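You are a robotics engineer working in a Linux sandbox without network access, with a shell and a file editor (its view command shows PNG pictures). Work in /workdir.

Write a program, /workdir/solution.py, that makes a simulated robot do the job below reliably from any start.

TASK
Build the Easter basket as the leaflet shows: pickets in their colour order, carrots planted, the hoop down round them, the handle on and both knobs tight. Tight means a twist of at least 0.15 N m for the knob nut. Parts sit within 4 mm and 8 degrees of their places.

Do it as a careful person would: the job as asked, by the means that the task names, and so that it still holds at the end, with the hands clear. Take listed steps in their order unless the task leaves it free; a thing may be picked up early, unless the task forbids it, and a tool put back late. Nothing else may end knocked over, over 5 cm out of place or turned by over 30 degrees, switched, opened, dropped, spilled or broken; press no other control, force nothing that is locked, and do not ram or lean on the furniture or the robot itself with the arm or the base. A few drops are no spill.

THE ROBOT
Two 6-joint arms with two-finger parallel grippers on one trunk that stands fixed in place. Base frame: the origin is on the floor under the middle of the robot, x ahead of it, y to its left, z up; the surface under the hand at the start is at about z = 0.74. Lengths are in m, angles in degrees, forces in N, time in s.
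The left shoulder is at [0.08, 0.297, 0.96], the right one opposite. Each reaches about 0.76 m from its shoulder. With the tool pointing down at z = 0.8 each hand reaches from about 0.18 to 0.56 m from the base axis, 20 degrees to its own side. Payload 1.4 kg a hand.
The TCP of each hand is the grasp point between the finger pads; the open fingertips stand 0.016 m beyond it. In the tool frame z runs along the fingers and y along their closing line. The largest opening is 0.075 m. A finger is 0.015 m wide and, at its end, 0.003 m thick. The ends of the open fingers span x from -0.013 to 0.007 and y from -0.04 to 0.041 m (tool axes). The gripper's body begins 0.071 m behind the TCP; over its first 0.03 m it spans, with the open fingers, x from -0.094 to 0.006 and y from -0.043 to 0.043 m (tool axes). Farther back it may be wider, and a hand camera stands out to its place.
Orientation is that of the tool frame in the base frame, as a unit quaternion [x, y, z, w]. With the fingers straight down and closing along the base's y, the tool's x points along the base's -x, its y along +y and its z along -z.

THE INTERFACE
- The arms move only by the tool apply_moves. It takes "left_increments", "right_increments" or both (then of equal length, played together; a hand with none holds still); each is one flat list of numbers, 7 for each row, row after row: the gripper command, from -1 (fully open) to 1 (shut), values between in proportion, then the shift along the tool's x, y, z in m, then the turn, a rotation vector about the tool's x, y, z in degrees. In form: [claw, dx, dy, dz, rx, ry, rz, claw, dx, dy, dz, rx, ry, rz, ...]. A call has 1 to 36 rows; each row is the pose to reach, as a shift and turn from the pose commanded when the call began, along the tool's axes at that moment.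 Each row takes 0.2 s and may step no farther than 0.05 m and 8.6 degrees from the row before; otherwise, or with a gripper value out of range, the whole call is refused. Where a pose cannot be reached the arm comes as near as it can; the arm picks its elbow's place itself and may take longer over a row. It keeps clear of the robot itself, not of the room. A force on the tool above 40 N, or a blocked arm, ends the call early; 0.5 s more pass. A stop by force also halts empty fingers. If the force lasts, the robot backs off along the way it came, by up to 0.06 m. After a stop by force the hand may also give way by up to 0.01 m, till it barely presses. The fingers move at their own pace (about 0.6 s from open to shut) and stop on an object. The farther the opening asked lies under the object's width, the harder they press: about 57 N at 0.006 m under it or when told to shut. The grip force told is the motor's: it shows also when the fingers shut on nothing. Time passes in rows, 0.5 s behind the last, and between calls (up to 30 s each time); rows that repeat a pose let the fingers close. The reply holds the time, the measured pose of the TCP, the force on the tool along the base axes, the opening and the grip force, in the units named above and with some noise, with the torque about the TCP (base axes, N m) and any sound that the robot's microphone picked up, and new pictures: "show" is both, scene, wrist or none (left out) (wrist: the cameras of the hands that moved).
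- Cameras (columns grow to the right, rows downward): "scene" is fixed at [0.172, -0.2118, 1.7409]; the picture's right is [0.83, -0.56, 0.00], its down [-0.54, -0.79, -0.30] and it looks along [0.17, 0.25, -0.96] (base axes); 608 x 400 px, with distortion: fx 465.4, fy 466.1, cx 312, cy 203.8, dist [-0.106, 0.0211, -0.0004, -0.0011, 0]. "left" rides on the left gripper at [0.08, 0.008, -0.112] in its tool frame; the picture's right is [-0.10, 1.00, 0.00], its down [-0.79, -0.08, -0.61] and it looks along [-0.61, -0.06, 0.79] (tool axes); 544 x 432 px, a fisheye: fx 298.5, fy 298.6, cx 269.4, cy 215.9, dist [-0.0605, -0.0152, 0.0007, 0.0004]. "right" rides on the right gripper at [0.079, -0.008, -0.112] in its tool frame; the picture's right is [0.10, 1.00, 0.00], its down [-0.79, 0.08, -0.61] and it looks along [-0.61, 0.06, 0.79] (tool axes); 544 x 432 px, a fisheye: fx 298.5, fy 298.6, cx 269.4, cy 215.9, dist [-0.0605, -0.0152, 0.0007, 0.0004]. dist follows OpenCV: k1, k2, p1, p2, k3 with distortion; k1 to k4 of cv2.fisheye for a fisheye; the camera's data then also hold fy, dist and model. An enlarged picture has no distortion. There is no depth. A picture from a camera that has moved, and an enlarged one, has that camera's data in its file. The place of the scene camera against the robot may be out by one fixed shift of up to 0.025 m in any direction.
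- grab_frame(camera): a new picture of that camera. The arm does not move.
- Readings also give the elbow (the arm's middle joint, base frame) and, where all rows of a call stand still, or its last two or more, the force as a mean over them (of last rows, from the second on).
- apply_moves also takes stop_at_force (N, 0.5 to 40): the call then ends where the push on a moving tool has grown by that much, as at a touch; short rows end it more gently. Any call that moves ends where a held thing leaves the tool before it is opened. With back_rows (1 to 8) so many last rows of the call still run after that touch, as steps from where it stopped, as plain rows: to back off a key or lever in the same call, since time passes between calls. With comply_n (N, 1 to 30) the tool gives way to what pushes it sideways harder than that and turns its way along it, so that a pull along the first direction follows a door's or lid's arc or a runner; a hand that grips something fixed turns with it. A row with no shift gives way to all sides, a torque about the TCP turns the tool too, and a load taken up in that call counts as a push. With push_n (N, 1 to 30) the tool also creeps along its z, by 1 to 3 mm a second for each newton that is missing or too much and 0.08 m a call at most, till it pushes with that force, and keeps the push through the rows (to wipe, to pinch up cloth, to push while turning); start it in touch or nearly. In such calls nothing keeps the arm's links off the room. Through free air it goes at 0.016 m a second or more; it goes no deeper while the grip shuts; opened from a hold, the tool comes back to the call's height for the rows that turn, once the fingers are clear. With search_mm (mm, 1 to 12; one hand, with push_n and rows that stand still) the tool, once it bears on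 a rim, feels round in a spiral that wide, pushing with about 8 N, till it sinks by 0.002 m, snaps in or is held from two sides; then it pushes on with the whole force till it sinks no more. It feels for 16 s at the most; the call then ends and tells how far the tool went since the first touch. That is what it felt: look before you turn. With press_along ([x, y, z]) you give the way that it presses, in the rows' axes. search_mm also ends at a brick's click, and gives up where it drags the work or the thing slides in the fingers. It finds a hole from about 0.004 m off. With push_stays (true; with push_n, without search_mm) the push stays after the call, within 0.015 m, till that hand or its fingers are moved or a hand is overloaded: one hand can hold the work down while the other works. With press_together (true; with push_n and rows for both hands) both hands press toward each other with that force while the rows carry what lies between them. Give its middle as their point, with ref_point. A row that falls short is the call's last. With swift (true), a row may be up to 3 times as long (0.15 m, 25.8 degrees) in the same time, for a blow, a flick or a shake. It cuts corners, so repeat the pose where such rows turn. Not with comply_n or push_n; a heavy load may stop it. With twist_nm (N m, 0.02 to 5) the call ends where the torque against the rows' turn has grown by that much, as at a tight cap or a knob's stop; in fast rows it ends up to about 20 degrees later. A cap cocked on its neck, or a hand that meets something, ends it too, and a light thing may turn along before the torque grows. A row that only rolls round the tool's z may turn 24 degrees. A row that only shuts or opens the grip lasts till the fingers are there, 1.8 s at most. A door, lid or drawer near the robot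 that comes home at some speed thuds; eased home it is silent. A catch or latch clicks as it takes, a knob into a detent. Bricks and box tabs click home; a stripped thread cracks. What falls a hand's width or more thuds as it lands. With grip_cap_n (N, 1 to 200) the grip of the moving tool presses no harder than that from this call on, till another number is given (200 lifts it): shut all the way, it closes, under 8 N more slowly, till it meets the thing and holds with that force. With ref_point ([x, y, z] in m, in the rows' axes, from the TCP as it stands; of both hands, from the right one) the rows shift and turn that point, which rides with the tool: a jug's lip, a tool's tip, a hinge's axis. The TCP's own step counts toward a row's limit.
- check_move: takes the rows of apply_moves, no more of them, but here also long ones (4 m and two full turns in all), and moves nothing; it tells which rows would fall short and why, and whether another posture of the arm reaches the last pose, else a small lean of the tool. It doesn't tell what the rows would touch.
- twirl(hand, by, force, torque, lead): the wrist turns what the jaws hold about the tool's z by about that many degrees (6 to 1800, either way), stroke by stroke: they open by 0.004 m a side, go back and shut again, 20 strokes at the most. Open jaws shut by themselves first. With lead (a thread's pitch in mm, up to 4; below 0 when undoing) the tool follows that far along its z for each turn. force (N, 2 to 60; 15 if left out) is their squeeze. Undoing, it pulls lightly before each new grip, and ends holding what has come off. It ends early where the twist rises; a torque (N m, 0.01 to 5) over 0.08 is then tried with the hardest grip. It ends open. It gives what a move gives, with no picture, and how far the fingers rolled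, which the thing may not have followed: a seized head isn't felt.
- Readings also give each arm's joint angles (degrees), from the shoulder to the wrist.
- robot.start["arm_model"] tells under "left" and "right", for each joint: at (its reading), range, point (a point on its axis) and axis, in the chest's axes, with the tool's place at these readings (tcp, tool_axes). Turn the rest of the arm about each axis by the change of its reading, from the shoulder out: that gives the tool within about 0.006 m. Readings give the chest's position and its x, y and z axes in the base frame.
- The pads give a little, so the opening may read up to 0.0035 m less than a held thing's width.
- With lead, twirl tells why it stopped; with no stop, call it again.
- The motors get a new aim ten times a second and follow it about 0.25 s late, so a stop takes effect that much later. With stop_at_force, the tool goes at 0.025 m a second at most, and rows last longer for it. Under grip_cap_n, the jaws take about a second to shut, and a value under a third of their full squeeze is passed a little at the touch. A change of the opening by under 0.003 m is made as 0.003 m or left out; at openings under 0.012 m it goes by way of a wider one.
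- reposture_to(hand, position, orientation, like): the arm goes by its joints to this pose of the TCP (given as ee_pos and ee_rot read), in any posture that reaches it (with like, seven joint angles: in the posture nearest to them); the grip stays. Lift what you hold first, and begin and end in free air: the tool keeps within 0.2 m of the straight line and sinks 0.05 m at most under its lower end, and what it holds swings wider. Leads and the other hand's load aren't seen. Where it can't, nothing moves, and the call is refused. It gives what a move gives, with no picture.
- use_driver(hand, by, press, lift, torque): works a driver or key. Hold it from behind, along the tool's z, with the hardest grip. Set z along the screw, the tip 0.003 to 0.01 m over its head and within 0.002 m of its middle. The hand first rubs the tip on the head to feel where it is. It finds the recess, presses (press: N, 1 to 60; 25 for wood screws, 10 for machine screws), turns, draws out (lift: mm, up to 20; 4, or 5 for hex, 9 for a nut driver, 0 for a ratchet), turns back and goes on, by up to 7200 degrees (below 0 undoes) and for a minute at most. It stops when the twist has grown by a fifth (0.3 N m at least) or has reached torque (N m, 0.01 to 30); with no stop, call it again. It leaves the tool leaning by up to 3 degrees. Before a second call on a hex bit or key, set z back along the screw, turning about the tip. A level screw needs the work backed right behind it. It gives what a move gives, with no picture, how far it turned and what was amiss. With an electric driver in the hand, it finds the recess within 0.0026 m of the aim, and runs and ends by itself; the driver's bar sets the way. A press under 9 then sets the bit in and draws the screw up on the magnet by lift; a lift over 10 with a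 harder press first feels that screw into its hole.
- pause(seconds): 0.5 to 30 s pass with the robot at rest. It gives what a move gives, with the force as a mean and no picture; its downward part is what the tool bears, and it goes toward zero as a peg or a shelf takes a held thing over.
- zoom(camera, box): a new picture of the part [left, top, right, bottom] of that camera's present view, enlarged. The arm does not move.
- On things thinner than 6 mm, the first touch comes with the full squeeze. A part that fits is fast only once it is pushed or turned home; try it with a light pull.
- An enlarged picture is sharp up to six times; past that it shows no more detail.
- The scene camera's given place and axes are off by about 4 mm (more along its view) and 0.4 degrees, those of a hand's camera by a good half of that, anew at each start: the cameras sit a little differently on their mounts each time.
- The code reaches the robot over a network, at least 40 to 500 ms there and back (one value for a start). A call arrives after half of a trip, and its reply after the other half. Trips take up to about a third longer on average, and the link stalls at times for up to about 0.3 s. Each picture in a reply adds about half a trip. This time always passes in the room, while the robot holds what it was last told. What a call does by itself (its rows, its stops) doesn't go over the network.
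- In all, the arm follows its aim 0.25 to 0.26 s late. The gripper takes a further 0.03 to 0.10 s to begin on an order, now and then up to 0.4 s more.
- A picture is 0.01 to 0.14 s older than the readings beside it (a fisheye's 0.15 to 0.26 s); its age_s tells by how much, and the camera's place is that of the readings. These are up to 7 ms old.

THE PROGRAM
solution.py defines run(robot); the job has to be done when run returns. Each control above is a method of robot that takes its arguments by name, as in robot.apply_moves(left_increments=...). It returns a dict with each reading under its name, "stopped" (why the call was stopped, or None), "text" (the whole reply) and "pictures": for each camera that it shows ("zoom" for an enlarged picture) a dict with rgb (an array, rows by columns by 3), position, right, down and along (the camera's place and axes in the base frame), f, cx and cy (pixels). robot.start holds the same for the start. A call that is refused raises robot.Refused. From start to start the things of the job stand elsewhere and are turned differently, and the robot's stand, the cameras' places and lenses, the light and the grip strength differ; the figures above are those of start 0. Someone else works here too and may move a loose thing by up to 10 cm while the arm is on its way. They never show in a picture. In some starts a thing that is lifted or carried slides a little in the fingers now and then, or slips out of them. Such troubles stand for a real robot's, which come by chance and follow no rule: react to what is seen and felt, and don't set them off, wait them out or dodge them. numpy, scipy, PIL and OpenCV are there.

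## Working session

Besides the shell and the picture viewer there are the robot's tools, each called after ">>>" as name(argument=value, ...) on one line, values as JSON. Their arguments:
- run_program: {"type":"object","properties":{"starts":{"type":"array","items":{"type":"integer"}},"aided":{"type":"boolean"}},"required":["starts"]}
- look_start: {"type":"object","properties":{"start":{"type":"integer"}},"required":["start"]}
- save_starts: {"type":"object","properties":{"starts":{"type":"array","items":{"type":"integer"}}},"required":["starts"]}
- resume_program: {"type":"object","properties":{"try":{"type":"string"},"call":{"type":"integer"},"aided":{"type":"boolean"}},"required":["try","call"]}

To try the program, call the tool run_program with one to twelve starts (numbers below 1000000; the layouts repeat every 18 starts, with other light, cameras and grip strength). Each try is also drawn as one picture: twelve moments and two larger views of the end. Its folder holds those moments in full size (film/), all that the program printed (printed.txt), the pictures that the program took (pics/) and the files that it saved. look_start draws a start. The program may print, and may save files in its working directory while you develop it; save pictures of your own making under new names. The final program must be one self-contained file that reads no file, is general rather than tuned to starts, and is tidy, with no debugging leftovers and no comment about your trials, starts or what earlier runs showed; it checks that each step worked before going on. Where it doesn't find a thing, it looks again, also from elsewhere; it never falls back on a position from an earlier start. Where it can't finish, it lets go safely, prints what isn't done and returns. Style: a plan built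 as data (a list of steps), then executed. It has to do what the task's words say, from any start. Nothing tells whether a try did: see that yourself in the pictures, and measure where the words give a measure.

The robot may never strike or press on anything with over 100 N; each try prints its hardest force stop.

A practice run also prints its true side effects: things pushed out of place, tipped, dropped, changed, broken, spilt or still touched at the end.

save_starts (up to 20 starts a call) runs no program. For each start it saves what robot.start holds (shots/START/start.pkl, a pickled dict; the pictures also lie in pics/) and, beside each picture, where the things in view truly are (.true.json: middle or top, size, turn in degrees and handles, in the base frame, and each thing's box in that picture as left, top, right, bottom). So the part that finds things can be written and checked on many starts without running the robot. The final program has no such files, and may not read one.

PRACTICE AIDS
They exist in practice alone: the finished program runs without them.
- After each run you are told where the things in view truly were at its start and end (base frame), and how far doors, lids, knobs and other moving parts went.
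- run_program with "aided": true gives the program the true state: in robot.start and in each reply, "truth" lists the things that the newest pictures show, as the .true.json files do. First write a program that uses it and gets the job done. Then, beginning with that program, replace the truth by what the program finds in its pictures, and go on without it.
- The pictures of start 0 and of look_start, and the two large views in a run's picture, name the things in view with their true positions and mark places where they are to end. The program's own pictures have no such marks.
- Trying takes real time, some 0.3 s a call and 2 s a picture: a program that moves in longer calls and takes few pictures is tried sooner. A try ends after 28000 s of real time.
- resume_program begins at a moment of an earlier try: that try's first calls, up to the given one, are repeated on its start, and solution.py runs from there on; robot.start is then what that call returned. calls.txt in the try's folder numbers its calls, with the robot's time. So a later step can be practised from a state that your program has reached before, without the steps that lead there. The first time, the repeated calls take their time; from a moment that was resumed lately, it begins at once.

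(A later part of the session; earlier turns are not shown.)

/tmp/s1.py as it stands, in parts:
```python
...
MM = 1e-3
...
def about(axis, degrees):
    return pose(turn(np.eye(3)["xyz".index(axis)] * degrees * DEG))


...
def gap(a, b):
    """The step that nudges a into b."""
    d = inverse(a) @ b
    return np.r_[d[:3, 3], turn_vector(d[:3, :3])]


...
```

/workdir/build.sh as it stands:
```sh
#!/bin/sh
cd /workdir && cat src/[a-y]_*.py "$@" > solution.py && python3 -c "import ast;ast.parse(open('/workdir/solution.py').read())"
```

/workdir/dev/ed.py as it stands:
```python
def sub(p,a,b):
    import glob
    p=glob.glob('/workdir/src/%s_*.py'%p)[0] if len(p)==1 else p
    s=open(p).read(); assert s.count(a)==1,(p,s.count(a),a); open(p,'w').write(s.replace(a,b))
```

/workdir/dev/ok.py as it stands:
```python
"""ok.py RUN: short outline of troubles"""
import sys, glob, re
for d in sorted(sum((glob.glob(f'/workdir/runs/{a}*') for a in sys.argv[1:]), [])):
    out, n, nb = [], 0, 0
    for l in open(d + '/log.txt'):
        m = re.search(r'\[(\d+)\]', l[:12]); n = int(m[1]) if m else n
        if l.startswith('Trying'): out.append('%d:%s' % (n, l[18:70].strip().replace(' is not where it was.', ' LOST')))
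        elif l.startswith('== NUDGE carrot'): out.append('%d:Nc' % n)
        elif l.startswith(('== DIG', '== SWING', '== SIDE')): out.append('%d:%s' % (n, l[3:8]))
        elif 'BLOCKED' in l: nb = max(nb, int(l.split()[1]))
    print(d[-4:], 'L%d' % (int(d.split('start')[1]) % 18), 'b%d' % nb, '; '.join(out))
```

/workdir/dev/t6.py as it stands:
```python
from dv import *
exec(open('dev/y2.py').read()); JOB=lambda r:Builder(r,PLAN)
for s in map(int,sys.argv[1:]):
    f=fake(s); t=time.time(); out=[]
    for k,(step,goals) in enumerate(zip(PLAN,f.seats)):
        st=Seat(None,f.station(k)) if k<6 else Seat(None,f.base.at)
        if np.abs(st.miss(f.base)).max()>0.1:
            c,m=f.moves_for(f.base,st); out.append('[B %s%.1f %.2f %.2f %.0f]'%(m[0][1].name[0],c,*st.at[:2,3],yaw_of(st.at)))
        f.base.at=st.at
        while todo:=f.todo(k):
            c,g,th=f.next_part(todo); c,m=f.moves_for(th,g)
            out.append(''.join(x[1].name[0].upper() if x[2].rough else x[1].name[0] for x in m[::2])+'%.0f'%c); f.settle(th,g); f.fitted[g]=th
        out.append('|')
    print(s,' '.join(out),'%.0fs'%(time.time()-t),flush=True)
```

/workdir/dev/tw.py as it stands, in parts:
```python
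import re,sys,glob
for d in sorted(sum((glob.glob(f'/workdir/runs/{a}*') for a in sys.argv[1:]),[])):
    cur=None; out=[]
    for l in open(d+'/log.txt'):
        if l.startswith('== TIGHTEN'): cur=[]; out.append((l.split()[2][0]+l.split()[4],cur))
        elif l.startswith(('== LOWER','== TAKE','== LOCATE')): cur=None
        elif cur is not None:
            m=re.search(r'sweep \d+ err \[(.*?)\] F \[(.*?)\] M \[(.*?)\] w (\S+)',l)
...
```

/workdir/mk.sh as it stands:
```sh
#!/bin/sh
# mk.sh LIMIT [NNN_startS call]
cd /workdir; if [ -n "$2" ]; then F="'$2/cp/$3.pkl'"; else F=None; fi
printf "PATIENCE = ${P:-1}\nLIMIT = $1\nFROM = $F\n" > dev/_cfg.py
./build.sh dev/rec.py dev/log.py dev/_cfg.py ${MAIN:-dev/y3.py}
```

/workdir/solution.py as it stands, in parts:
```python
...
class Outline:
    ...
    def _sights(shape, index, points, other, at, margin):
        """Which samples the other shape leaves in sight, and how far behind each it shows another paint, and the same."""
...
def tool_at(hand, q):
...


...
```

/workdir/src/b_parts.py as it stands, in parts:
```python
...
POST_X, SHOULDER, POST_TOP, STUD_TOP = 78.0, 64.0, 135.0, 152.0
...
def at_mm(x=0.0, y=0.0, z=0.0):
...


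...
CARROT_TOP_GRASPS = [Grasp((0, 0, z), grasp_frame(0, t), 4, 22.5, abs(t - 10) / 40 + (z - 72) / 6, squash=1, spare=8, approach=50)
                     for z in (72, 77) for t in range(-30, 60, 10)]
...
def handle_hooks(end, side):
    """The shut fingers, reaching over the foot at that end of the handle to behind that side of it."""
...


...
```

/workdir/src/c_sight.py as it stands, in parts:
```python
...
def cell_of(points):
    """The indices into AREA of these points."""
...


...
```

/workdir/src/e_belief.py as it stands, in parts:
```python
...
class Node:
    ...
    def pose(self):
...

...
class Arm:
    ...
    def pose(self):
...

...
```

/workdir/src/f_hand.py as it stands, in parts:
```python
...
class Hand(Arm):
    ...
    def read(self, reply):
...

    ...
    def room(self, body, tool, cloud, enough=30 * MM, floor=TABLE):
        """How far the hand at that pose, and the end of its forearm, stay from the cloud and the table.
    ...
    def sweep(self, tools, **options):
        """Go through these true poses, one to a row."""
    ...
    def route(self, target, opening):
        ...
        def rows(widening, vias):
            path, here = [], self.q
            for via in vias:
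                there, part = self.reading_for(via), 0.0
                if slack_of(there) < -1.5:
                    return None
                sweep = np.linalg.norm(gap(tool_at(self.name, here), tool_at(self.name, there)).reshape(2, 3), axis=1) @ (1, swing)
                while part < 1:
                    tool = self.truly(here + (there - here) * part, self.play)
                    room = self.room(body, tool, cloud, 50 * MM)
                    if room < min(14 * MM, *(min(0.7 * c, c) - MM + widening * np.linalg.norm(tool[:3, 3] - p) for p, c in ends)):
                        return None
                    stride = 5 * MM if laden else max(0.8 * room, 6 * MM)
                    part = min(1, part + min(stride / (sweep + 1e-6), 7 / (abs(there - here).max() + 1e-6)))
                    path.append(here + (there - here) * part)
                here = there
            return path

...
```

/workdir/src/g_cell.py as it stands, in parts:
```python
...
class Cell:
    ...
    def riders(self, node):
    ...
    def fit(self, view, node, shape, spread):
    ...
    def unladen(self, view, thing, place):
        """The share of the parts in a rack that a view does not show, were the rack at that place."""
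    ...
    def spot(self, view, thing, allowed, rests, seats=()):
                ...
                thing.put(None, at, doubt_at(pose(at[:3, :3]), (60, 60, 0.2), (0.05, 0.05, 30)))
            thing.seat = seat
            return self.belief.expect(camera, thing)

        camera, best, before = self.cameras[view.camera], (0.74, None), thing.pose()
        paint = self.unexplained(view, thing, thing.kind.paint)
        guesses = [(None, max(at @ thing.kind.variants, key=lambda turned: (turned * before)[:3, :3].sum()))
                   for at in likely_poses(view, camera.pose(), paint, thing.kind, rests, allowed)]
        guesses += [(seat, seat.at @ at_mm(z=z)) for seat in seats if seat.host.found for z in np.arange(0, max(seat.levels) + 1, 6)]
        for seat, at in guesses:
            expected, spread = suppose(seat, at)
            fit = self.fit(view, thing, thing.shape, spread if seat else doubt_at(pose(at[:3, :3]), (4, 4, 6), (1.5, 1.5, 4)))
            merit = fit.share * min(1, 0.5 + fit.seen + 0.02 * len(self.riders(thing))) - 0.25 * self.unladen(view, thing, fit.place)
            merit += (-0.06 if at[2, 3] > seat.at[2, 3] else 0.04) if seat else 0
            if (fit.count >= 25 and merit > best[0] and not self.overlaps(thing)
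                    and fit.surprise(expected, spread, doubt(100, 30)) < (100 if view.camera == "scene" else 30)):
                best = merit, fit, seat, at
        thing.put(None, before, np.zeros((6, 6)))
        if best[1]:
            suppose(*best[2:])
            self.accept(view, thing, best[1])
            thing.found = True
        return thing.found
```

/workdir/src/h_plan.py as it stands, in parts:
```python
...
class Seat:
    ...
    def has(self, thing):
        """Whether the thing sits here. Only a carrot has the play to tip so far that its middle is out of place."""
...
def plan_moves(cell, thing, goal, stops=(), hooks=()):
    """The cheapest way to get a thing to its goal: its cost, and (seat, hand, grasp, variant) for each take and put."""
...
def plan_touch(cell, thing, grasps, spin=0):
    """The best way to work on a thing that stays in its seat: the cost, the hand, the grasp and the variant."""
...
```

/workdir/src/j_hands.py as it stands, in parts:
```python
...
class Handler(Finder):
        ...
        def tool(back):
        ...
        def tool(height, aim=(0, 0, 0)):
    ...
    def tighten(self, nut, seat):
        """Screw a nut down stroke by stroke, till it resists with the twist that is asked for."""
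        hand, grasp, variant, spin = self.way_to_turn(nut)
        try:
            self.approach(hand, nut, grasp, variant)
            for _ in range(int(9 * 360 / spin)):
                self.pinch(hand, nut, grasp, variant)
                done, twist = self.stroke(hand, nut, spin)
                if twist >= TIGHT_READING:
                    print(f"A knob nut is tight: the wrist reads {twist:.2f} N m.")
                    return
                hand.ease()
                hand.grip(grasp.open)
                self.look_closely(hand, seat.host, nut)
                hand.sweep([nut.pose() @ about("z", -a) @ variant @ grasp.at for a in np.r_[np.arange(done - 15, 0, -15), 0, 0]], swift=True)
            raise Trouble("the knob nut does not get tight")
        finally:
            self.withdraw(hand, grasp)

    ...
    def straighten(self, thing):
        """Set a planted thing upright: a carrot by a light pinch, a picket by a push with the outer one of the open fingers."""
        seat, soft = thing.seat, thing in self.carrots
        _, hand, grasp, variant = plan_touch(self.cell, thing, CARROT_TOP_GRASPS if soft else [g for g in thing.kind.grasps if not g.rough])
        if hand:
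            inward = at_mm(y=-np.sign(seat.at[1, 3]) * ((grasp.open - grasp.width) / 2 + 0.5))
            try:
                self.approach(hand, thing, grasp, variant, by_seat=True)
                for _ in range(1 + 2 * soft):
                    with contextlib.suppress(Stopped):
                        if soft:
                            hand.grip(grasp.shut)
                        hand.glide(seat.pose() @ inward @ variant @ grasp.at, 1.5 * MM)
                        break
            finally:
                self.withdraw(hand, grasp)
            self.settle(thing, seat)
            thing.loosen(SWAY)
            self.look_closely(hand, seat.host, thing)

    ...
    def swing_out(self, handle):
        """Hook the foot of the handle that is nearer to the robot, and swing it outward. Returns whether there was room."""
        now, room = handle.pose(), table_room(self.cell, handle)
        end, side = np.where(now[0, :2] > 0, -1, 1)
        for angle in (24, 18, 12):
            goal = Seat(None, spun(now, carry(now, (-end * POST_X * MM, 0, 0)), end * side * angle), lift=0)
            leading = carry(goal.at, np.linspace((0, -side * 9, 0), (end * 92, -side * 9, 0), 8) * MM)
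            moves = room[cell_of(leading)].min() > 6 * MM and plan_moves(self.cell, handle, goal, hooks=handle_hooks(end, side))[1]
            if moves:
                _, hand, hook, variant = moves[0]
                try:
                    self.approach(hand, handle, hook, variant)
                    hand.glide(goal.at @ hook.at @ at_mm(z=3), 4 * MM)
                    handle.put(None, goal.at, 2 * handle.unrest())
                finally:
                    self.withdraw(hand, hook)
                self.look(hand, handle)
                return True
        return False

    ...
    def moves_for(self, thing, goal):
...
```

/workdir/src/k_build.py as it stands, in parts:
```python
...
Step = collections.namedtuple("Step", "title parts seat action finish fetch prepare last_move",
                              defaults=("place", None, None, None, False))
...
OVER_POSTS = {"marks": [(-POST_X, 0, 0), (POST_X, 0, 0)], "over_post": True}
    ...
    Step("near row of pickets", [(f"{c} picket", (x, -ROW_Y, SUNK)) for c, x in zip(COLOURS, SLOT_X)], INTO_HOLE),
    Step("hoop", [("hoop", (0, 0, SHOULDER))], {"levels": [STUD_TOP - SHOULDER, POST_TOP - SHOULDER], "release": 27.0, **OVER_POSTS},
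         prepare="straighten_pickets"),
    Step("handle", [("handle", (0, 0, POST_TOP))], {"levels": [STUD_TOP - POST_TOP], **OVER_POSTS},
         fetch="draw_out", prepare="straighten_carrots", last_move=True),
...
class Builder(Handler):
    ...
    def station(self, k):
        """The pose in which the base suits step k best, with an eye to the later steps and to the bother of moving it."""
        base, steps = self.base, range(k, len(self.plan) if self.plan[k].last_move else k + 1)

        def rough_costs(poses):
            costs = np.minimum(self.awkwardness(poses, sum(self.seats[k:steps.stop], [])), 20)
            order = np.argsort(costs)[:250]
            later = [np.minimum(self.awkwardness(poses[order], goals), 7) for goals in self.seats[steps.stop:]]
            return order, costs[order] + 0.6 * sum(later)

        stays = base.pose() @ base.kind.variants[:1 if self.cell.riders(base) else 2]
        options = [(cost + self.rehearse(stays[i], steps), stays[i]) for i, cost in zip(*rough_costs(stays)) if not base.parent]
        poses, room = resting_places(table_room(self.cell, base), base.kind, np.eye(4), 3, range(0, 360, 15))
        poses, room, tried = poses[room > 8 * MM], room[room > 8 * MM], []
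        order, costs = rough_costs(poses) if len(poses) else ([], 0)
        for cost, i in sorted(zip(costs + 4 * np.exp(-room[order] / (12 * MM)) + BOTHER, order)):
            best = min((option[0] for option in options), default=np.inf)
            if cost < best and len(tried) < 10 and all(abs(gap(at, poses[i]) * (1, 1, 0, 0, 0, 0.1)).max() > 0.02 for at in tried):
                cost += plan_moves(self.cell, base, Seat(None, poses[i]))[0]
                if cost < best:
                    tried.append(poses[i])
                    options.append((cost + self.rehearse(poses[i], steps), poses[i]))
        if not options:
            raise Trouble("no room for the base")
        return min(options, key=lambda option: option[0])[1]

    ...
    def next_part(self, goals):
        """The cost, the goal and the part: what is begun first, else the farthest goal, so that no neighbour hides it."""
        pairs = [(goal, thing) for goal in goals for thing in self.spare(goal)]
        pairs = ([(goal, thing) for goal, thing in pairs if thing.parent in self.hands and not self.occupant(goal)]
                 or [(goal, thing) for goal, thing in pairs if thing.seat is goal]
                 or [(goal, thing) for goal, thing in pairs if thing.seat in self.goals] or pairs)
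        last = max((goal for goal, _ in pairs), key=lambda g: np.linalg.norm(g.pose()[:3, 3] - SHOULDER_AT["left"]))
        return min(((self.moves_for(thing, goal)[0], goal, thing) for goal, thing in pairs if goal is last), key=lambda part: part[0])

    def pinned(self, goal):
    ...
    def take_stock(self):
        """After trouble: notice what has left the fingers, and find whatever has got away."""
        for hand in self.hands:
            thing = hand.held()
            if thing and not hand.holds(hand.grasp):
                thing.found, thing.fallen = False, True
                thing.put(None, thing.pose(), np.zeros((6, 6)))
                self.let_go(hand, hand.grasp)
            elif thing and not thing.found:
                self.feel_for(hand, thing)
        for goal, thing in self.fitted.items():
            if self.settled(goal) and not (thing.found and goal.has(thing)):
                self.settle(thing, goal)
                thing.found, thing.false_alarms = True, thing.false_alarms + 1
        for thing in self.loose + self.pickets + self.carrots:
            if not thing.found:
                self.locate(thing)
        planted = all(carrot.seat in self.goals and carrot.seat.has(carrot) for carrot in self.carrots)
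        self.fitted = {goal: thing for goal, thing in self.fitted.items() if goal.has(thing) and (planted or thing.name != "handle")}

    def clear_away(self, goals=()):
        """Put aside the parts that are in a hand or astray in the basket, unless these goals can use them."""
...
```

```bash
cd /workdir && sed -n 148,151p src/c_sight.py && cat > /tmp/e2.py <<'EOF'
import sys
sys.path.insert(0,'dev')
from ed import sub
sub('f', '''                    if room < min(14 * MM, *(min(0.7 * c, c) - MM + widening * np.linalg.norm(tool[:3, 3] - p) for p, c in ends)):
''', '''                    wanted = [min(0.7 * c, c) - MM + widening * np.linalg.norm(tool[:3, 3] - p) for p, c in ends]
                    if room < min(14 * MM, *wanted):
''')
sub('g', '''        guesses += [(seat, seat.at @ at_mm(z=z)) for seat in seats if seat.host.found for z in np.arange(0, max(seat.levels) + 1, 6)]
''', '''        guesses += [(seat, seat.at @ at_mm(z=z)) for seat in seats if seat.host.found
                    for z in np.arange(0, max(seat.levels) + 1, 6)]
''')
sub('g', '''            merit = fit.share * min(1, 0.5 + fit.seen + 0.02 * len(self.riders(thing))) - 0.25 * self.unladen(view, thing, fit.place)
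''', '''            merit = fit.share * min(1, 0.5 + fit.seen + 0.02 * len(self.riders(thing)))
            merit -= 0.25 * self.unladen(view, thing, fit.place)
''')
sub('j', '''                hand.sweep([nut.pose() @ about("z", -a) @ variant @ grasp.at for a in np.r_[np.arange(done - 15, 0, -15), 0, 0]], swift=True)
''', '''                way_back = np.r_[np.arange(done - 15, 0, -15), 0, 0]
                hand.sweep([nut.pose() @ about("z", -a) @ variant @ grasp.at for a in way_back], swift=True)
''')
sub('j', '''        _, hand, grasp, variant = plan_touch(self.cell, thing, CARROT_TOP_GRASPS if soft else [g for g in thing.kind.grasps if not g.rough])
''', '''        grasps = CARROT_TOP_GRASPS if soft else [g for g in thing.kind.grasps if not g.rough]
        _, hand, grasp, variant = plan_touch(self.cell, thing, grasps)
''')
sub('j', '''            moves = room[cell_of(leading)].min() > 6 * MM and plan_moves(self.cell, handle, goal, hooks=handle_hooks(end, side))[1]
''', '''            clear = room[cell_of(leading)].min() > 6 * MM
            moves = clear and plan_moves(self.cell, handle, goal, hooks=handle_hooks(end, side))[1]
''')
sub('k', '''    Step("hoop", [("hoop", (0, 0, SHOULDER))], {"levels": [STUD_TOP - SHOULDER, POST_TOP - SHOULDER], "release": 27.0, **OVER_POSTS},
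         prepare="straighten_pickets"),
''', '''    Step("hoop", [("hoop", (0, 0, SHOULDER))],
         {"levels": [STUD_TOP - SHOULDER, POST_TOP - SHOULDER], "release": 27.0, **OVER_POSTS}, prepare="straighten_pickets"),
''')
sub('k', '''            if cost < best and len(tried) < 10 and all(abs(gap(at, poses[i]) * (1, 1, 0, 0, 0, 0.1)).max() > 0.02 for at in tried):
''', '''            untried = all(abs(gap(at, poses[i]) * (1, 1, 0, 0, 0, 0.1)).max() > 0.02 for at in tried)
            if cost < best and len(tried) < 10 and untried:
''')
sub('k', '''        return min(((self.moves_for(thing, goal)[0], goal, thing) for goal, thing in pairs if goal is last), key=lambda part: part[0])
''', '''        parts = [(self.moves_for(thing, goal)[0], goal, thing) for goal, thing in pairs if goal is last]
        return min(parts, key=lambda part: part[0])
''')
sub('k', '''        self.fitted = {goal: thing for goal, thing in self.fitted.items() if goal.has(thing) and (planted or thing.name != "handle")}
''', '''        self.fitted = {goal: thing for goal, thing in self.fitted.items()
                       if goal.has(thing) and (planted or thing.name != "handle")}
''')
EOF
python3 /tmp/e2.py; awk 'length>130 {print FILENAME": "FNR": "length}' src/*.py; cat dev/y3.py; cat dev/rec.py
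```

```text
        for k, (other, at, rides) in enumerate([(shape, place, False), *others]):
            rows = np.flatnonzero(keep)
            keep[rows], depths = self._sights(shape, index[rows], points[rows], other, place @ at if rides else at, margin if k else None)
            behind[:, rows] = np.minimum(behind[:, rows], depths)
src/c_sight.py: 150: 138
src/f_hand.py: 223: 131
def run(robot):
    if FROM: job = restore(robot, '/workdir/runs/' + FROM)
    else: job = Builder(Rec(robot), PLAN)
    drive(job, lambda: (job.work(), job.stand_back()))


# ---- dev harness
import pickle, time, traceback, os, json, glob
np.set_printoptions(precision=3, suppress=True, linewidth=170)
U6 = np.r_[[MM] * 3, [DEG] * 3]
import builtins
_LOG = open('log.txt', 'w')
def print(*a, **k): builtins.print(*a, file=_LOG, flush=True)
class Rec:
    def __init__(s, robot):
        s.r, s.start, s.Refused, s.n, s.t0, s.busy = robot, robot.start, robot.Refused, 0, time.time(), 0
        s.f = open('rec.pkl', 'wb'); pickle.dump(('start', {}, robot.start), s.f); s.truth = robot.start.get('truth'); s.last = robot.start
    def __getattr__(s, m):
        if m.startswith('__'): raise AttributeError(m)
        def call(**kw):
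            t = time.time(); s.n += 1
            r = getattr(s.r, m)(**kw); s.busy += time.time() - t
            pickle.dump((m, kw, r), s.f); s.f.flush()
            if r.get('truth'): s.truth = r['truth']
            if 'clock' in r and 'left_ee_pos' in r: s.last = r
            odd = [l for l in r['text'].split('\n') if l and not l.startswith(('clock', 'left', 'right', 'chest', 'every row', 'stops so far'))]
            if r.get('stopped') or (odd and m not in ('zoom', 'grab_frame')): print('   [%d] %s' % (s.n, m), r.get('stopped'), ' | '.join(odd)[:400])
            return r
        return call
    def __reduce__(s): return (int, (0,))
def dump_fit(cell, view, node, shape, fit, before):
    name = getattr(node, 'name', '?')
    g = gap(before, fit.place) / U6
    print('   [%d] see %s %s share %.2f/%.2f n %d moved %s' % (cell.robot.n, view.camera[0], name, fit.share, fit.fair, fit.count, g.round(1)))
    if hasattr(fit, 'outline'):
        if not hasattr(view, 'im'): view.im = cv2.resize(np.clip(view.rgb * 1.25, 0, 255).astype(np.uint8), None, fx=1.5, fy=1.5, interpolation=cv2.INTER_CUBIC)
        for p, l in zip(fit.outline.pixel, fit.like.max(1)):
            cv2.circle(view.im, tuple((((p + .5) * 1.5 - .5) * 16).round().astype(int).tolist()), 12, (0, 255, 0) if l > .4 else (255, 0, 0), -1, cv2.LINE_AA, 4)
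        os.makedirs('ov', exist_ok=True); cv2.imwrite('ov/%03d.jpg' % cell.robot.n, view.im[..., ::-1])
_fit = Cell.fit
def _logged_fit(self, view, node, shape, *a, **k):
    before = self.belief.expect(self.cameras[view.camera], node)[0]
    fit = _fit(self, view, node, shape, *a, **k)
    if fit.count >= 15 and (node not in self.hands.values() or fit.share < .7): dump_fit(self, view, node, shape, fit, before)
    return fit
Cell.fit = _logged_fit
def true_things(s):
    T = {}
    for f in glob.glob(f'/workdir/shots/{s % 18}/pics/*.true.json'):
        for t in json.load(open(f))['things']: T[t['name'], tuple(t['centre'])] = t
    return list(T.values())
def start_no(): return int(os.getcwd().split('start')[-1])
def compare(cell, s):
    T = true_things(s); out = []
    for t in cell.things:
        c = [np.array(u['centre']) for u in T if u['name'].endswith(t.name)]
        if c: out.append((t.name, round(min(np.linalg.norm(t.middle() - u) for u in c) / MM, 1) if t.found else None))
    return out
```

```bash
cd /workdir && cat > /tmp/e3.py <<'EOF'
import sys
sys.path.insert(0,'dev')
from ed import sub
sub('c', '''            rows = np.flatnonzero(keep)
            keep[rows], depths = self._sights(shape, index[rows], points[rows], other, place @ at if rides else at, margin if k else None)
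''', '''            rows, at = np.flatnonzero(keep), place @ at if rides else at
            keep[rows], depths = self._sights(shape, index[rows], points[rows], other, at, margin if k else None)
''')
EOF
python3 /tmp/e3.py; sed -n 223p src/f_hand.py; P=12 ./mk.sh 99 && python3 -m pyflakes solution.py 2>/dev/null | head; python3 -c "import ast;ast.parse(open('solution.py').read())"; mkdir -p bak/ctx18a && cp src/*.py bak/ctx18a/; (time python3 dev/t6.py 11) 2>&1 | tail -20
```

```text
                sweep = np.linalg.norm(gap(tool_at(self.name, here), tool_at(self.name, there)).reshape(2, 3), axis=1) @ (1, swing)
11 [B l1.4 0.40 0.02 -120] l1 l2 l1 l2 | l2 l2 | r4 | l3 l1 l2 l6 | r3 | r2 | r2 r4 | 24s

real	0m25.371s
user	0m26.398s
sys	0m0.473s
```

```bash
cd /workdir && cat > /tmp/e4.py <<'EOF'
import sys
sys.path.insert(0,'dev')
from ed import sub
sub('f', '''                sweep = np.linalg.norm(gap(tool_at(self.name, here), tool_at(self.name, there)).reshape(2, 3), axis=1) @ (1, swing)
''', '''                step = gap(tool_at(self.name, here), tool_at(self.name, there))
                sweep = np.linalg.norm(step.reshape(2, 3), axis=1) @ (1, swing)
''')
EOF
python3 /tmp/e4.py; P=12 ./mk.sh 99 && python3 -c "import ast;ast.parse(open('solution.py').read())"; cp src/*.py bak/ctx18a/
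```

```text
(no output)
```

>>> run_program(starts=[2081,2086,2076,2079,2072,2074])

```text
start 2081: the program ran to its end; ended at 1936 s after 1048 calls; force stops 0; side effects: none; picture: runs/076_start2081/film.png
truly, at the start (base frame, m): basket base middle [0.522, 0.031, 0.816], turned -166.0 degrees; pink picket middle [0.533, 0.219, 0.791], turned -82.0 degrees; yellow picket middle [0.497, 0.162, 0.791], turned -82.0 degrees; blue picket middle [0.446, 0.206, 0.791], turned -82.0 degrees; lilac picket middle [0.577, 0.226, 0.791], turned -82.0 degrees; lilac picket middle [0.541, 0.168, 0.791], turned -82.0 degrees; blue picket middle [0.49, 0.213, 0.791], turned -82.0 degrees; yellow picket middle [0.454, 0.155, 0.791], turned -82.0 degrees; pink picket middle [0.585, 0.174, 0.791], turned -82.0 degrees; felt carrot middle [0.355, 0.256, 0.798], turned -90.0 degrees; felt carrot middle [0.355, 0.2, 0.798], turned -90.0 degrees; felt carrot middle [0.355, 0.144, 0.798], turned -90.0 degrees; basket hoop middle [0.475, -0.178, 0.747], turned 111.0 degrees; basket handle middle [0.333, -0.176, 0.757], turned 94.0 degrees; knob nut middle [0.618, -0.199, 0.752], turned 157.0 degrees; knob nut middle [0.311, 0.076, 0.752], turned -144.0 degrees
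truly, at the end (base frame, m): basket base middle [0.416, -0.148, 0.816], turned -92.0 degrees; pink picket middle [0.455, -0.195, 0.791], turned 88.0 degrees; yellow picket middle [0.373, -0.131, 0.791], turned 88.0 degrees; blue picket middle [0.459, -0.134, 0.791], turned 89.0 degrees; lilac picket middle [0.372, -0.193, 0.791], turned -92.0 degrees; lilac picket middle [0.46, -0.103, 0.791], turned 88.0 degrees; blue picket middle [0.373, -0.162, 0.791], turned 88.0 degrees; yellow picket middle [0.457, -0.165, 0.791], turned 88.0 degrees; pink picket middle [0.374, -0.1, 0.791], turned -91.0 degrees; felt carrot middle [0.417, -0.108, 0.798], turned 179.0 degrees; felt carrot middle [0.415, -0.188, 0.798], turned -62.0 degrees; felt carrot middle [0.416, -0.148, 0.798], turned -18.0 degrees; basket hoop middle [0.416, -0.147, 0.811], turned -92.0 degrees; basket handle middle [0.416, -0.147, 0.892], turned 88.0 degrees; knob nut middle [0.419, -0.07, 0.894], turned -156.0 degrees; knob nut middle [0.414, -0.225, 0.894], turned 167.0 degrees
fitted 15 calls 1048 real 2682 busy 2397

start 2086: the program ran to its end; ended at 1926 s after 1057 calls; force stops 0; side effects: none; picture: runs/076_start2086/film.png
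truly, at the start (base frame, m): basket base middle [0.563, -0.038, 0.816], turned -68.0 degrees; pink picket middle [0.581, 0.199, 0.791], turned -87.0 degrees; yellow picket middle [0.54, 0.144, 0.791], turned -87.0 degrees; blue picket middle [0.493, 0.194, 0.791], turned -87.0 degrees; lilac picket middle [0.624, 0.201, 0.791], turned -87.0 degrees; lilac picket middle [0.583, 0.147, 0.791], turned -87.0 degrees; blue picket middle [0.537, 0.196, 0.791], turned -87.0 degrees; yellow picket middle [0.496, 0.142, 0.791], turned -87.0 degrees; pink picket middle [0.627, 0.149, 0.791], turned -87.0 degrees; felt carrot middle [0.355, 0.186, 0.798], turned -100.0 degrees; felt carrot middle [0.345, 0.131, 0.798], turned -100.0 degrees; felt carrot middle [0.336, 0.076, 0.798], turned -100.0 degrees; basket hoop middle [0.562, -0.27, 0.747], turned 149.0 degrees; basket handle middle [0.426, 0.103, 0.757], turned -102.0 degrees; knob nut middle [0.35, -0.1, 0.752], turned -29.0 degrees; knob nut middle [0.296, -0.238, 0.752], turned -121.0 degrees
truly, at the end (base frame, m): basket base middle [0.429, -0.153, 0.816], turned 33.0 degrees; pink picket middle [0.414, -0.214, 0.791], turned 33.0 degrees; yellow picket middle [0.419, -0.108, 0.791], turned -147.0 degrees; blue picket middle [0.465, -0.18, 0.791], turned 33.0 degrees; lilac picket middle [0.367, -0.142, 0.791], turned -147.0 degrees; lilac picket middle [0.492, -0.164, 0.791], turned 33.0 degrees; blue picket middle [0.393, -0.125, 0.791], turned -147.0 degrees; yellow picket middle [0.44, -0.197, 0.791], turned 33.0 degrees; pink picket middle [0.445, -0.091, 0.791], turned -147.0 degrees; felt carrot middle [0.429, -0.152, 0.798], turned 62.0 degrees; felt carrot middle [0.396, -0.174, 0.798], turned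 17.0 degrees; felt carrot middle [0.463, -0.131, 0.798], turned 135.0 degrees; basket hoop middle [0.43, -0.153, 0.811], turned -147.0 degrees; basket handle middle [0.43, -0.153, 0.892], turned -147.0 degrees; knob nut middle [0.364, -0.195, 0.894], turned -34.0 degrees; knob nut middle [0.495, -0.11, 0.894], turned -146.0 degrees
fitted 15 calls 1057 real 2451 busy 2210

start 2076: the program ran to its end; ended at 1804 s after 961 calls; force stops 0; side effects: none; picture: runs/076_start2076/film.png
truly, at the start (base frame, m): basket base middle [0.533, -0.023, 0.816], turned -105.0 degrees; pink picket middle [0.531, 0.203, 0.791], turned -92.0 degrees; yellow picket middle [0.486, 0.153, 0.791], turned -92.0 degrees; blue picket middle [0.443, 0.206, 0.791], turned -92.0 degrees; lilac picket middle [0.575, 0.202, 0.791], turned -92.0 degrees; lilac picket middle [0.53, 0.151, 0.791], turned -92.0 degrees; blue picket middle [0.487, 0.205, 0.791], turned -92.0 degrees; yellow picket middle [0.442, 0.154, 0.791], turned -92.0 degrees; pink picket middle [0.574, 0.15, 0.791], turned -92.0 degrees; felt carrot middle [0.37, 0.109, 0.798], turned -99.0 degrees; felt carrot middle [0.361, 0.053, 0.798], turned -99.0 degrees; felt carrot middle [0.353, -0.002, 0.798], turned -99.0 degrees; basket hoop middle [0.477, -0.276, 0.747], turned -12.0 degrees; basket handle middle [0.426, -0.387, 0.757], turned -2.0 degrees; knob nut middle [0.343, -0.17, 0.752], turned -134.0 degrees; knob nut middle [0.409, -0.085, 0.752], turned -32.0 degrees
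truly, at the end (base frame, m): basket base middle [0.441, -0.243, 0.816], turned 90.0 degrees; pink picket middle [0.484, -0.289, 0.791], turned 90.0 degrees; yellow picket middle [0.398, -0.227, 0.791], turned 90.0 degrees; blue picket middle [0.484, -0.227, 0.791], turned 91.0 degrees; lilac picket middle [0.398, -0.289, 0.791], turned 90.0 degrees; lilac picket middle [0.484, -0.196, 0.791], turned 90.0 degrees; blue picket middle [0.398, -0.258, 0.791], turned 90.0 degrees; yellow picket middle [0.484, -0.258, 0.791], turned 91.0 degrees; pink picket middle [0.398, -0.196, 0.791], turned -90.0 degrees; felt carrot middle [0.441, -0.242, 0.798], turned 90.0 degrees; felt carrot middle [0.441, -0.282, 0.798], turned 149.0 degrees; felt carrot middle [0.441, -0.202, 0.798], turned 179.0 degrees; basket hoop middle [0.441, -0.242, 0.811], turned 90.0 degrees; basket handle middle [0.442, -0.243, 0.892], turned -90.0 degrees; knob nut middle [0.441, -0.165, 0.894], turned -147.0 degrees; knob nut middle [0.441, -0.321, 0.894], turned 14.0 degrees
fitted 15 calls 961 real 2389 busy 2136

start 2079: the program ran to its end; ended at 1611 s after 895 calls; force stops 0; side effects: none; picture: runs/076_start2079/film.png
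truly, at the start (base frame, m): basket base middle [0.551, 0.002, 0.816], turned 164.0 degrees; pink picket middle [0.594, 0.229, 0.791], turned -93.0 degrees; yellow picket middle [0.547, 0.179, 0.791], turned -93.0 degrees; blue picket middle [0.506, 0.233, 0.791], turned -93.0 degrees; lilac picket middle [0.638, 0.227, 0.791], turned -93.0 degrees; lilac picket middle [0.591, 0.177, 0.791], turned -93.0 degrees; blue picket middle [0.55, 0.231, 0.791], turned -93.0 degrees; yellow picket middle [0.503, 0.181, 0.791], turned -93.0 degrees; pink picket middle [0.635, 0.175, 0.791], turned -93.0 degrees; felt carrot middle [0.387, 0.233, 0.798], turned -105.0 degrees; felt carrot middle [0.372, 0.178, 0.798], turned -105.0 degrees; felt carrot middle [0.358, 0.124, 0.798], turned -105.0 degrees; basket hoop middle [0.586, -0.237, 0.747], turned 77.0 degrees; basket handle middle [0.385, -0.017, 0.757], turned -96.0 degrees; knob nut middle [0.412, -0.232, 0.752], turned 147.0 degrees; knob nut middle [0.294, -0.177, 0.752], turned -81.0 degrees
truly, at the end (base frame, m): basket base middle [0.485, 0.022, 0.816], turned -91.0 degrees; pink picket middle [0.527, -0.025, 0.791], turned -91.0 degrees; yellow picket middle [0.528, 0.006, 0.791], turned -91.0 degrees; blue picket middle [0.444, 0.008, 0.791], turned -91.0 degrees; lilac picket middle [0.529, 0.068, 0.791], turned -92.0 degrees; lilac picket middle [0.443, -0.023, 0.791], turned -91.0 degrees; blue picket middle [0.528, 0.037, 0.791], turned -91.0 degrees; yellow picket middle [0.443, 0.039, 0.791], turned 88.0 degrees; pink picket middle [0.444, 0.07, 0.792], turned -91.0 degrees; felt carrot middle [0.484, -0.017, 0.798], turned -151.0 degrees; felt carrot middle [0.486, 0.063, 0.798], turned -151.0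 degrees; felt carrot middle [0.485, 0.022, 0.798], turned -138.0 degrees; basket hoop middle [0.485, 0.023, 0.811], turned 89.0 degrees; basket handle middle [0.485, 0.023, 0.892], turned -92.0 degrees; knob nut middle [0.483, -0.056, 0.896], turned -150.0 degrees; knob nut middle [0.487, 0.1, 0.894], turned -62.0 degrees
fitted 15 calls 895 real 2273 busy 2011

start 2072: the program ran to its end; ended at 1742 s after 882 calls; force stops 0; side effects: none; picture: runs/076_start2072/film.png
truly, at the start (base frame, m): basket base middle [0.41, -0.078, 0.816], turned 100.0 degrees; pink picket middle [0.504, 0.174, 0.791], turned -83.0 degrees; yellow picket middle [0.467, 0.117, 0.791], turned -83.0 degrees; blue picket middle [0.417, 0.163, 0.791], turned -83.0 degrees; lilac picket middle [0.548, 0.18, 0.791], turned -83.0 degrees; lilac picket middle [0.511, 0.123, 0.791], turned -83.0 degrees; blue picket middle [0.461, 0.169, 0.791], turned -83.0 degrees; yellow picket middle [0.423, 0.112, 0.791], turned -83.0 degrees; pink picket middle [0.554, 0.128, 0.791], turned -83.0 degrees; felt carrot middle [0.21, 0.152, 0.798], turned -86.0 degrees; felt carrot middle [0.214, 0.096, 0.798], turned -86.0 degrees; felt carrot middle [0.217, 0.04, 0.798], turned -86.0 degrees; basket hoop middle [0.447, -0.302, 0.747], turned -171.0 degrees; basket handle middle [0.216, -0.133, 0.757], turned 66.0 degrees; knob nut middle [0.537, -0.027, 0.752], turned 85.0 degrees; knob nut middle [0.241, -0.36, 0.752], turned 80.0 degrees
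truly, at the end (base frame, m): basket base middle [0.347, -0.053, 0.816], turned 105.0 degrees; pink picket middle [0.293, -0.019, 0.791], turned -75.0 degrees; yellow picket middle [0.392, -0.056, 0.791], turned -75.0 degrees; blue picket middle [0.309, -0.079, 0.791], turned -75.0 degrees; lilac picket middle [0.317, -0.109, 0.791], turned -75.0 degrees; lilac picket middle [0.376, 0.003, 0.791], turned -75.0 degrees; blue picket middle [0.384, -0.027, 0.791], turned -75.0 degrees; yellow picket middle [0.301, -0.049, 0.791], turned -75.0 degrees; pink picket middle [0.4, -0.086, 0.791], turned -75.0 degrees; felt carrot middle [0.346, -0.053, 0.798], turned -47.0 degrees; felt carrot middle [0.336, -0.015, 0.798], turned -86.0 degrees; felt carrot middle [0.357, -0.091, 0.798], turned -41.0 degrees; basket hoop middle [0.346, -0.052, 0.811], turned 105.0 degrees; basket handle middle [0.346, -0.053, 0.892], turned -75.0 degrees; knob nut middle [0.326, 0.023, 0.894], turned 120.0 degrees; knob nut middle [0.367, -0.128, 0.894], turned -97.0 degrees
fitted 15 calls 882 real 2239 busy 1969

start 2074: the program ran to its end; ended at 1570 s after 893 calls; force stops 0; side effects: none; picture: runs/076_start2074/film.png
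truly, at the start (base frame, m): basket base middle [0.549, 0.055, 0.816], turned -81.0 degrees; pink picket middle [0.566, 0.301, 0.791], turned -89.0 degrees; yellow picket middle [0.523, 0.248, 0.791], turned -89.0 degrees; blue picket middle [0.478, 0.3, 0.791], turned -89.0 degrees; lilac picket middle [0.61, 0.301, 0.791], turned -89.0 degrees; lilac picket middle [0.567, 0.249, 0.791], turned -89.0 degrees; blue picket middle [0.522, 0.3, 0.791], turned -89.0 degrees; yellow picket middle [0.479, 0.248, 0.791], turned -89.0 degrees; pink picket middle [0.611, 0.249, 0.791], turned -89.0 degrees; felt carrot middle [0.355, 0.264, 0.798], turned -100.0 degrees; felt carrot middle [0.345, 0.209, 0.798], turned -100.0 degrees; felt carrot middle [0.336, 0.153, 0.798], turned -100.0 degrees; basket hoop middle [0.45, -0.167, 0.747], turned 72.0 degrees; basket handle middle [0.421, 0.102, 0.757], turned -91.0 degrees; knob nut middle [0.638, -0.08, 0.752], turned 84.0 degrees; knob nut middle [0.334, 0.047, 0.752], turned 33.0 degrees
truly, at the end (base frame, m): basket base middle [0.422, -0.144, 0.816], turned -80.0 degrees; pink picket middle [0.371, -0.106, 0.791], turned -80.0 degrees; yellow picket middle [0.377, -0.137, 0.791], turned 100.0 degrees; blue picket middle [0.382, -0.167, 0.791], turned -80.0 degrees; lilac picket middle [0.456, -0.091, 0.791], turned -79.0 degrees; lilac picket middle [0.388, -0.197, 0.791], turned 100.0 degrees; blue picket middle [0.461, -0.122, 0.791], turned -79.0 degrees; yellow picket middle [0.467, -0.152, 0.791], turned -79.0 degrees; pink picket middle [0.473, -0.183, 0.791], turned -79.0 degrees; felt carrot middle [0.429, -0.183, 0.798], turned -140.0 degrees; felt carrot middle [0.415, -0.105, 0.798], turned -139.0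 degrees; felt carrot middle [0.422, -0.145, 0.798], turned 89.0 degrees; basket hoop middle [0.422, -0.145, 0.811], turned 100.0 degrees; basket handle middle [0.421, -0.145, 0.892], turned -80.0 degrees; knob nut middle [0.408, -0.068, 0.894], turned 78.0 degrees; knob nut middle [0.436, -0.221, 0.894], turned 140.0 degrees
fitted 15 calls 893 real 2167 busy 1919
```

```bash
cd /workdir; python3 dev/tw.py 076 2>&1 | cut -c1-400; python3 dev/ok.py 076 2>&1 | cut -c1-220 | head -80; ls runs/076_start2079; cat runs/076_start2079/printed.txt | tail -5
```

```text
2072 r5 F 20.5 3 4 3 |105.2| 6 4 5 9 6 11 30 32 |105.3|
2072 l5 F 20.5 10 4 4 4 |104.0| 5 5 9 3 11 12 31 |103.9|
2074 r5 F 18. 8 8 8 |105.3| 7 8 4 7 6 13 29 31 |105.3|
2074 r20 F 18. 6 7 6 5 16 27 25 9 10 10 |104.4| 38 |104.2|
2076 r25 F 18.7 1 4 3 |-90.1| 2 4! 6! 6! 4 12 23 31 |-90.1|
2076 r5 F 18.7 5 1 2 |-89.6| 4 5 9 4 8 8 24 32 |-89.7|
2079 r25 F 16.5 |89.9| 3 |89.7| 4 |89.8| 7 |89.8| 9 |89.8| 7 10! 41! |89.8|
2079 l15 F 16.5 3 6 5 3 6 |85.9| 5 5 9 18 28 31 |85.5|
2081 r5 F 17.3 3! 6! |-93.0| 5 7 6 10 6 10 25 29 36 |-93.3|
2081 r5 F 17.3 7 4 7 6 |-91.1| 5 9 6 2 10 14 33! |-91.2|
2086 r5 F 17.6 7 7 4 6 |-134.7| 4 6 7 9 7 16 32 |-134.8|
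2086 r25 F 17.6 5! 4 8 7 |-136.3| 27 30 27 26 22 30 36 |-136.4|
2072 L2 b3 220:right arm stopped: stopped in row 20 (right hand): t; 253:carrot LOST; 255:Nc
2074 L4 b2 420:yellow picket LOST
2076 L6 b12 58:sture_to was refused: it found no way there; nothing
2079 L9 b12 
2081 L11 b20 339:picket rack LOST; 411:pink picket does not go down.; 464:pink picket does not go down.; 517:pink picket does not go down.; 562:pink picket LOST
2086 L16 b20 467:yellow picket does not go down.
calls.txt
cp
film
film.png
log.txt
ov
pics
printed.txt
rec.pkl
solution.py
fitted 15 calls 895 real 2273 busy 2011
```

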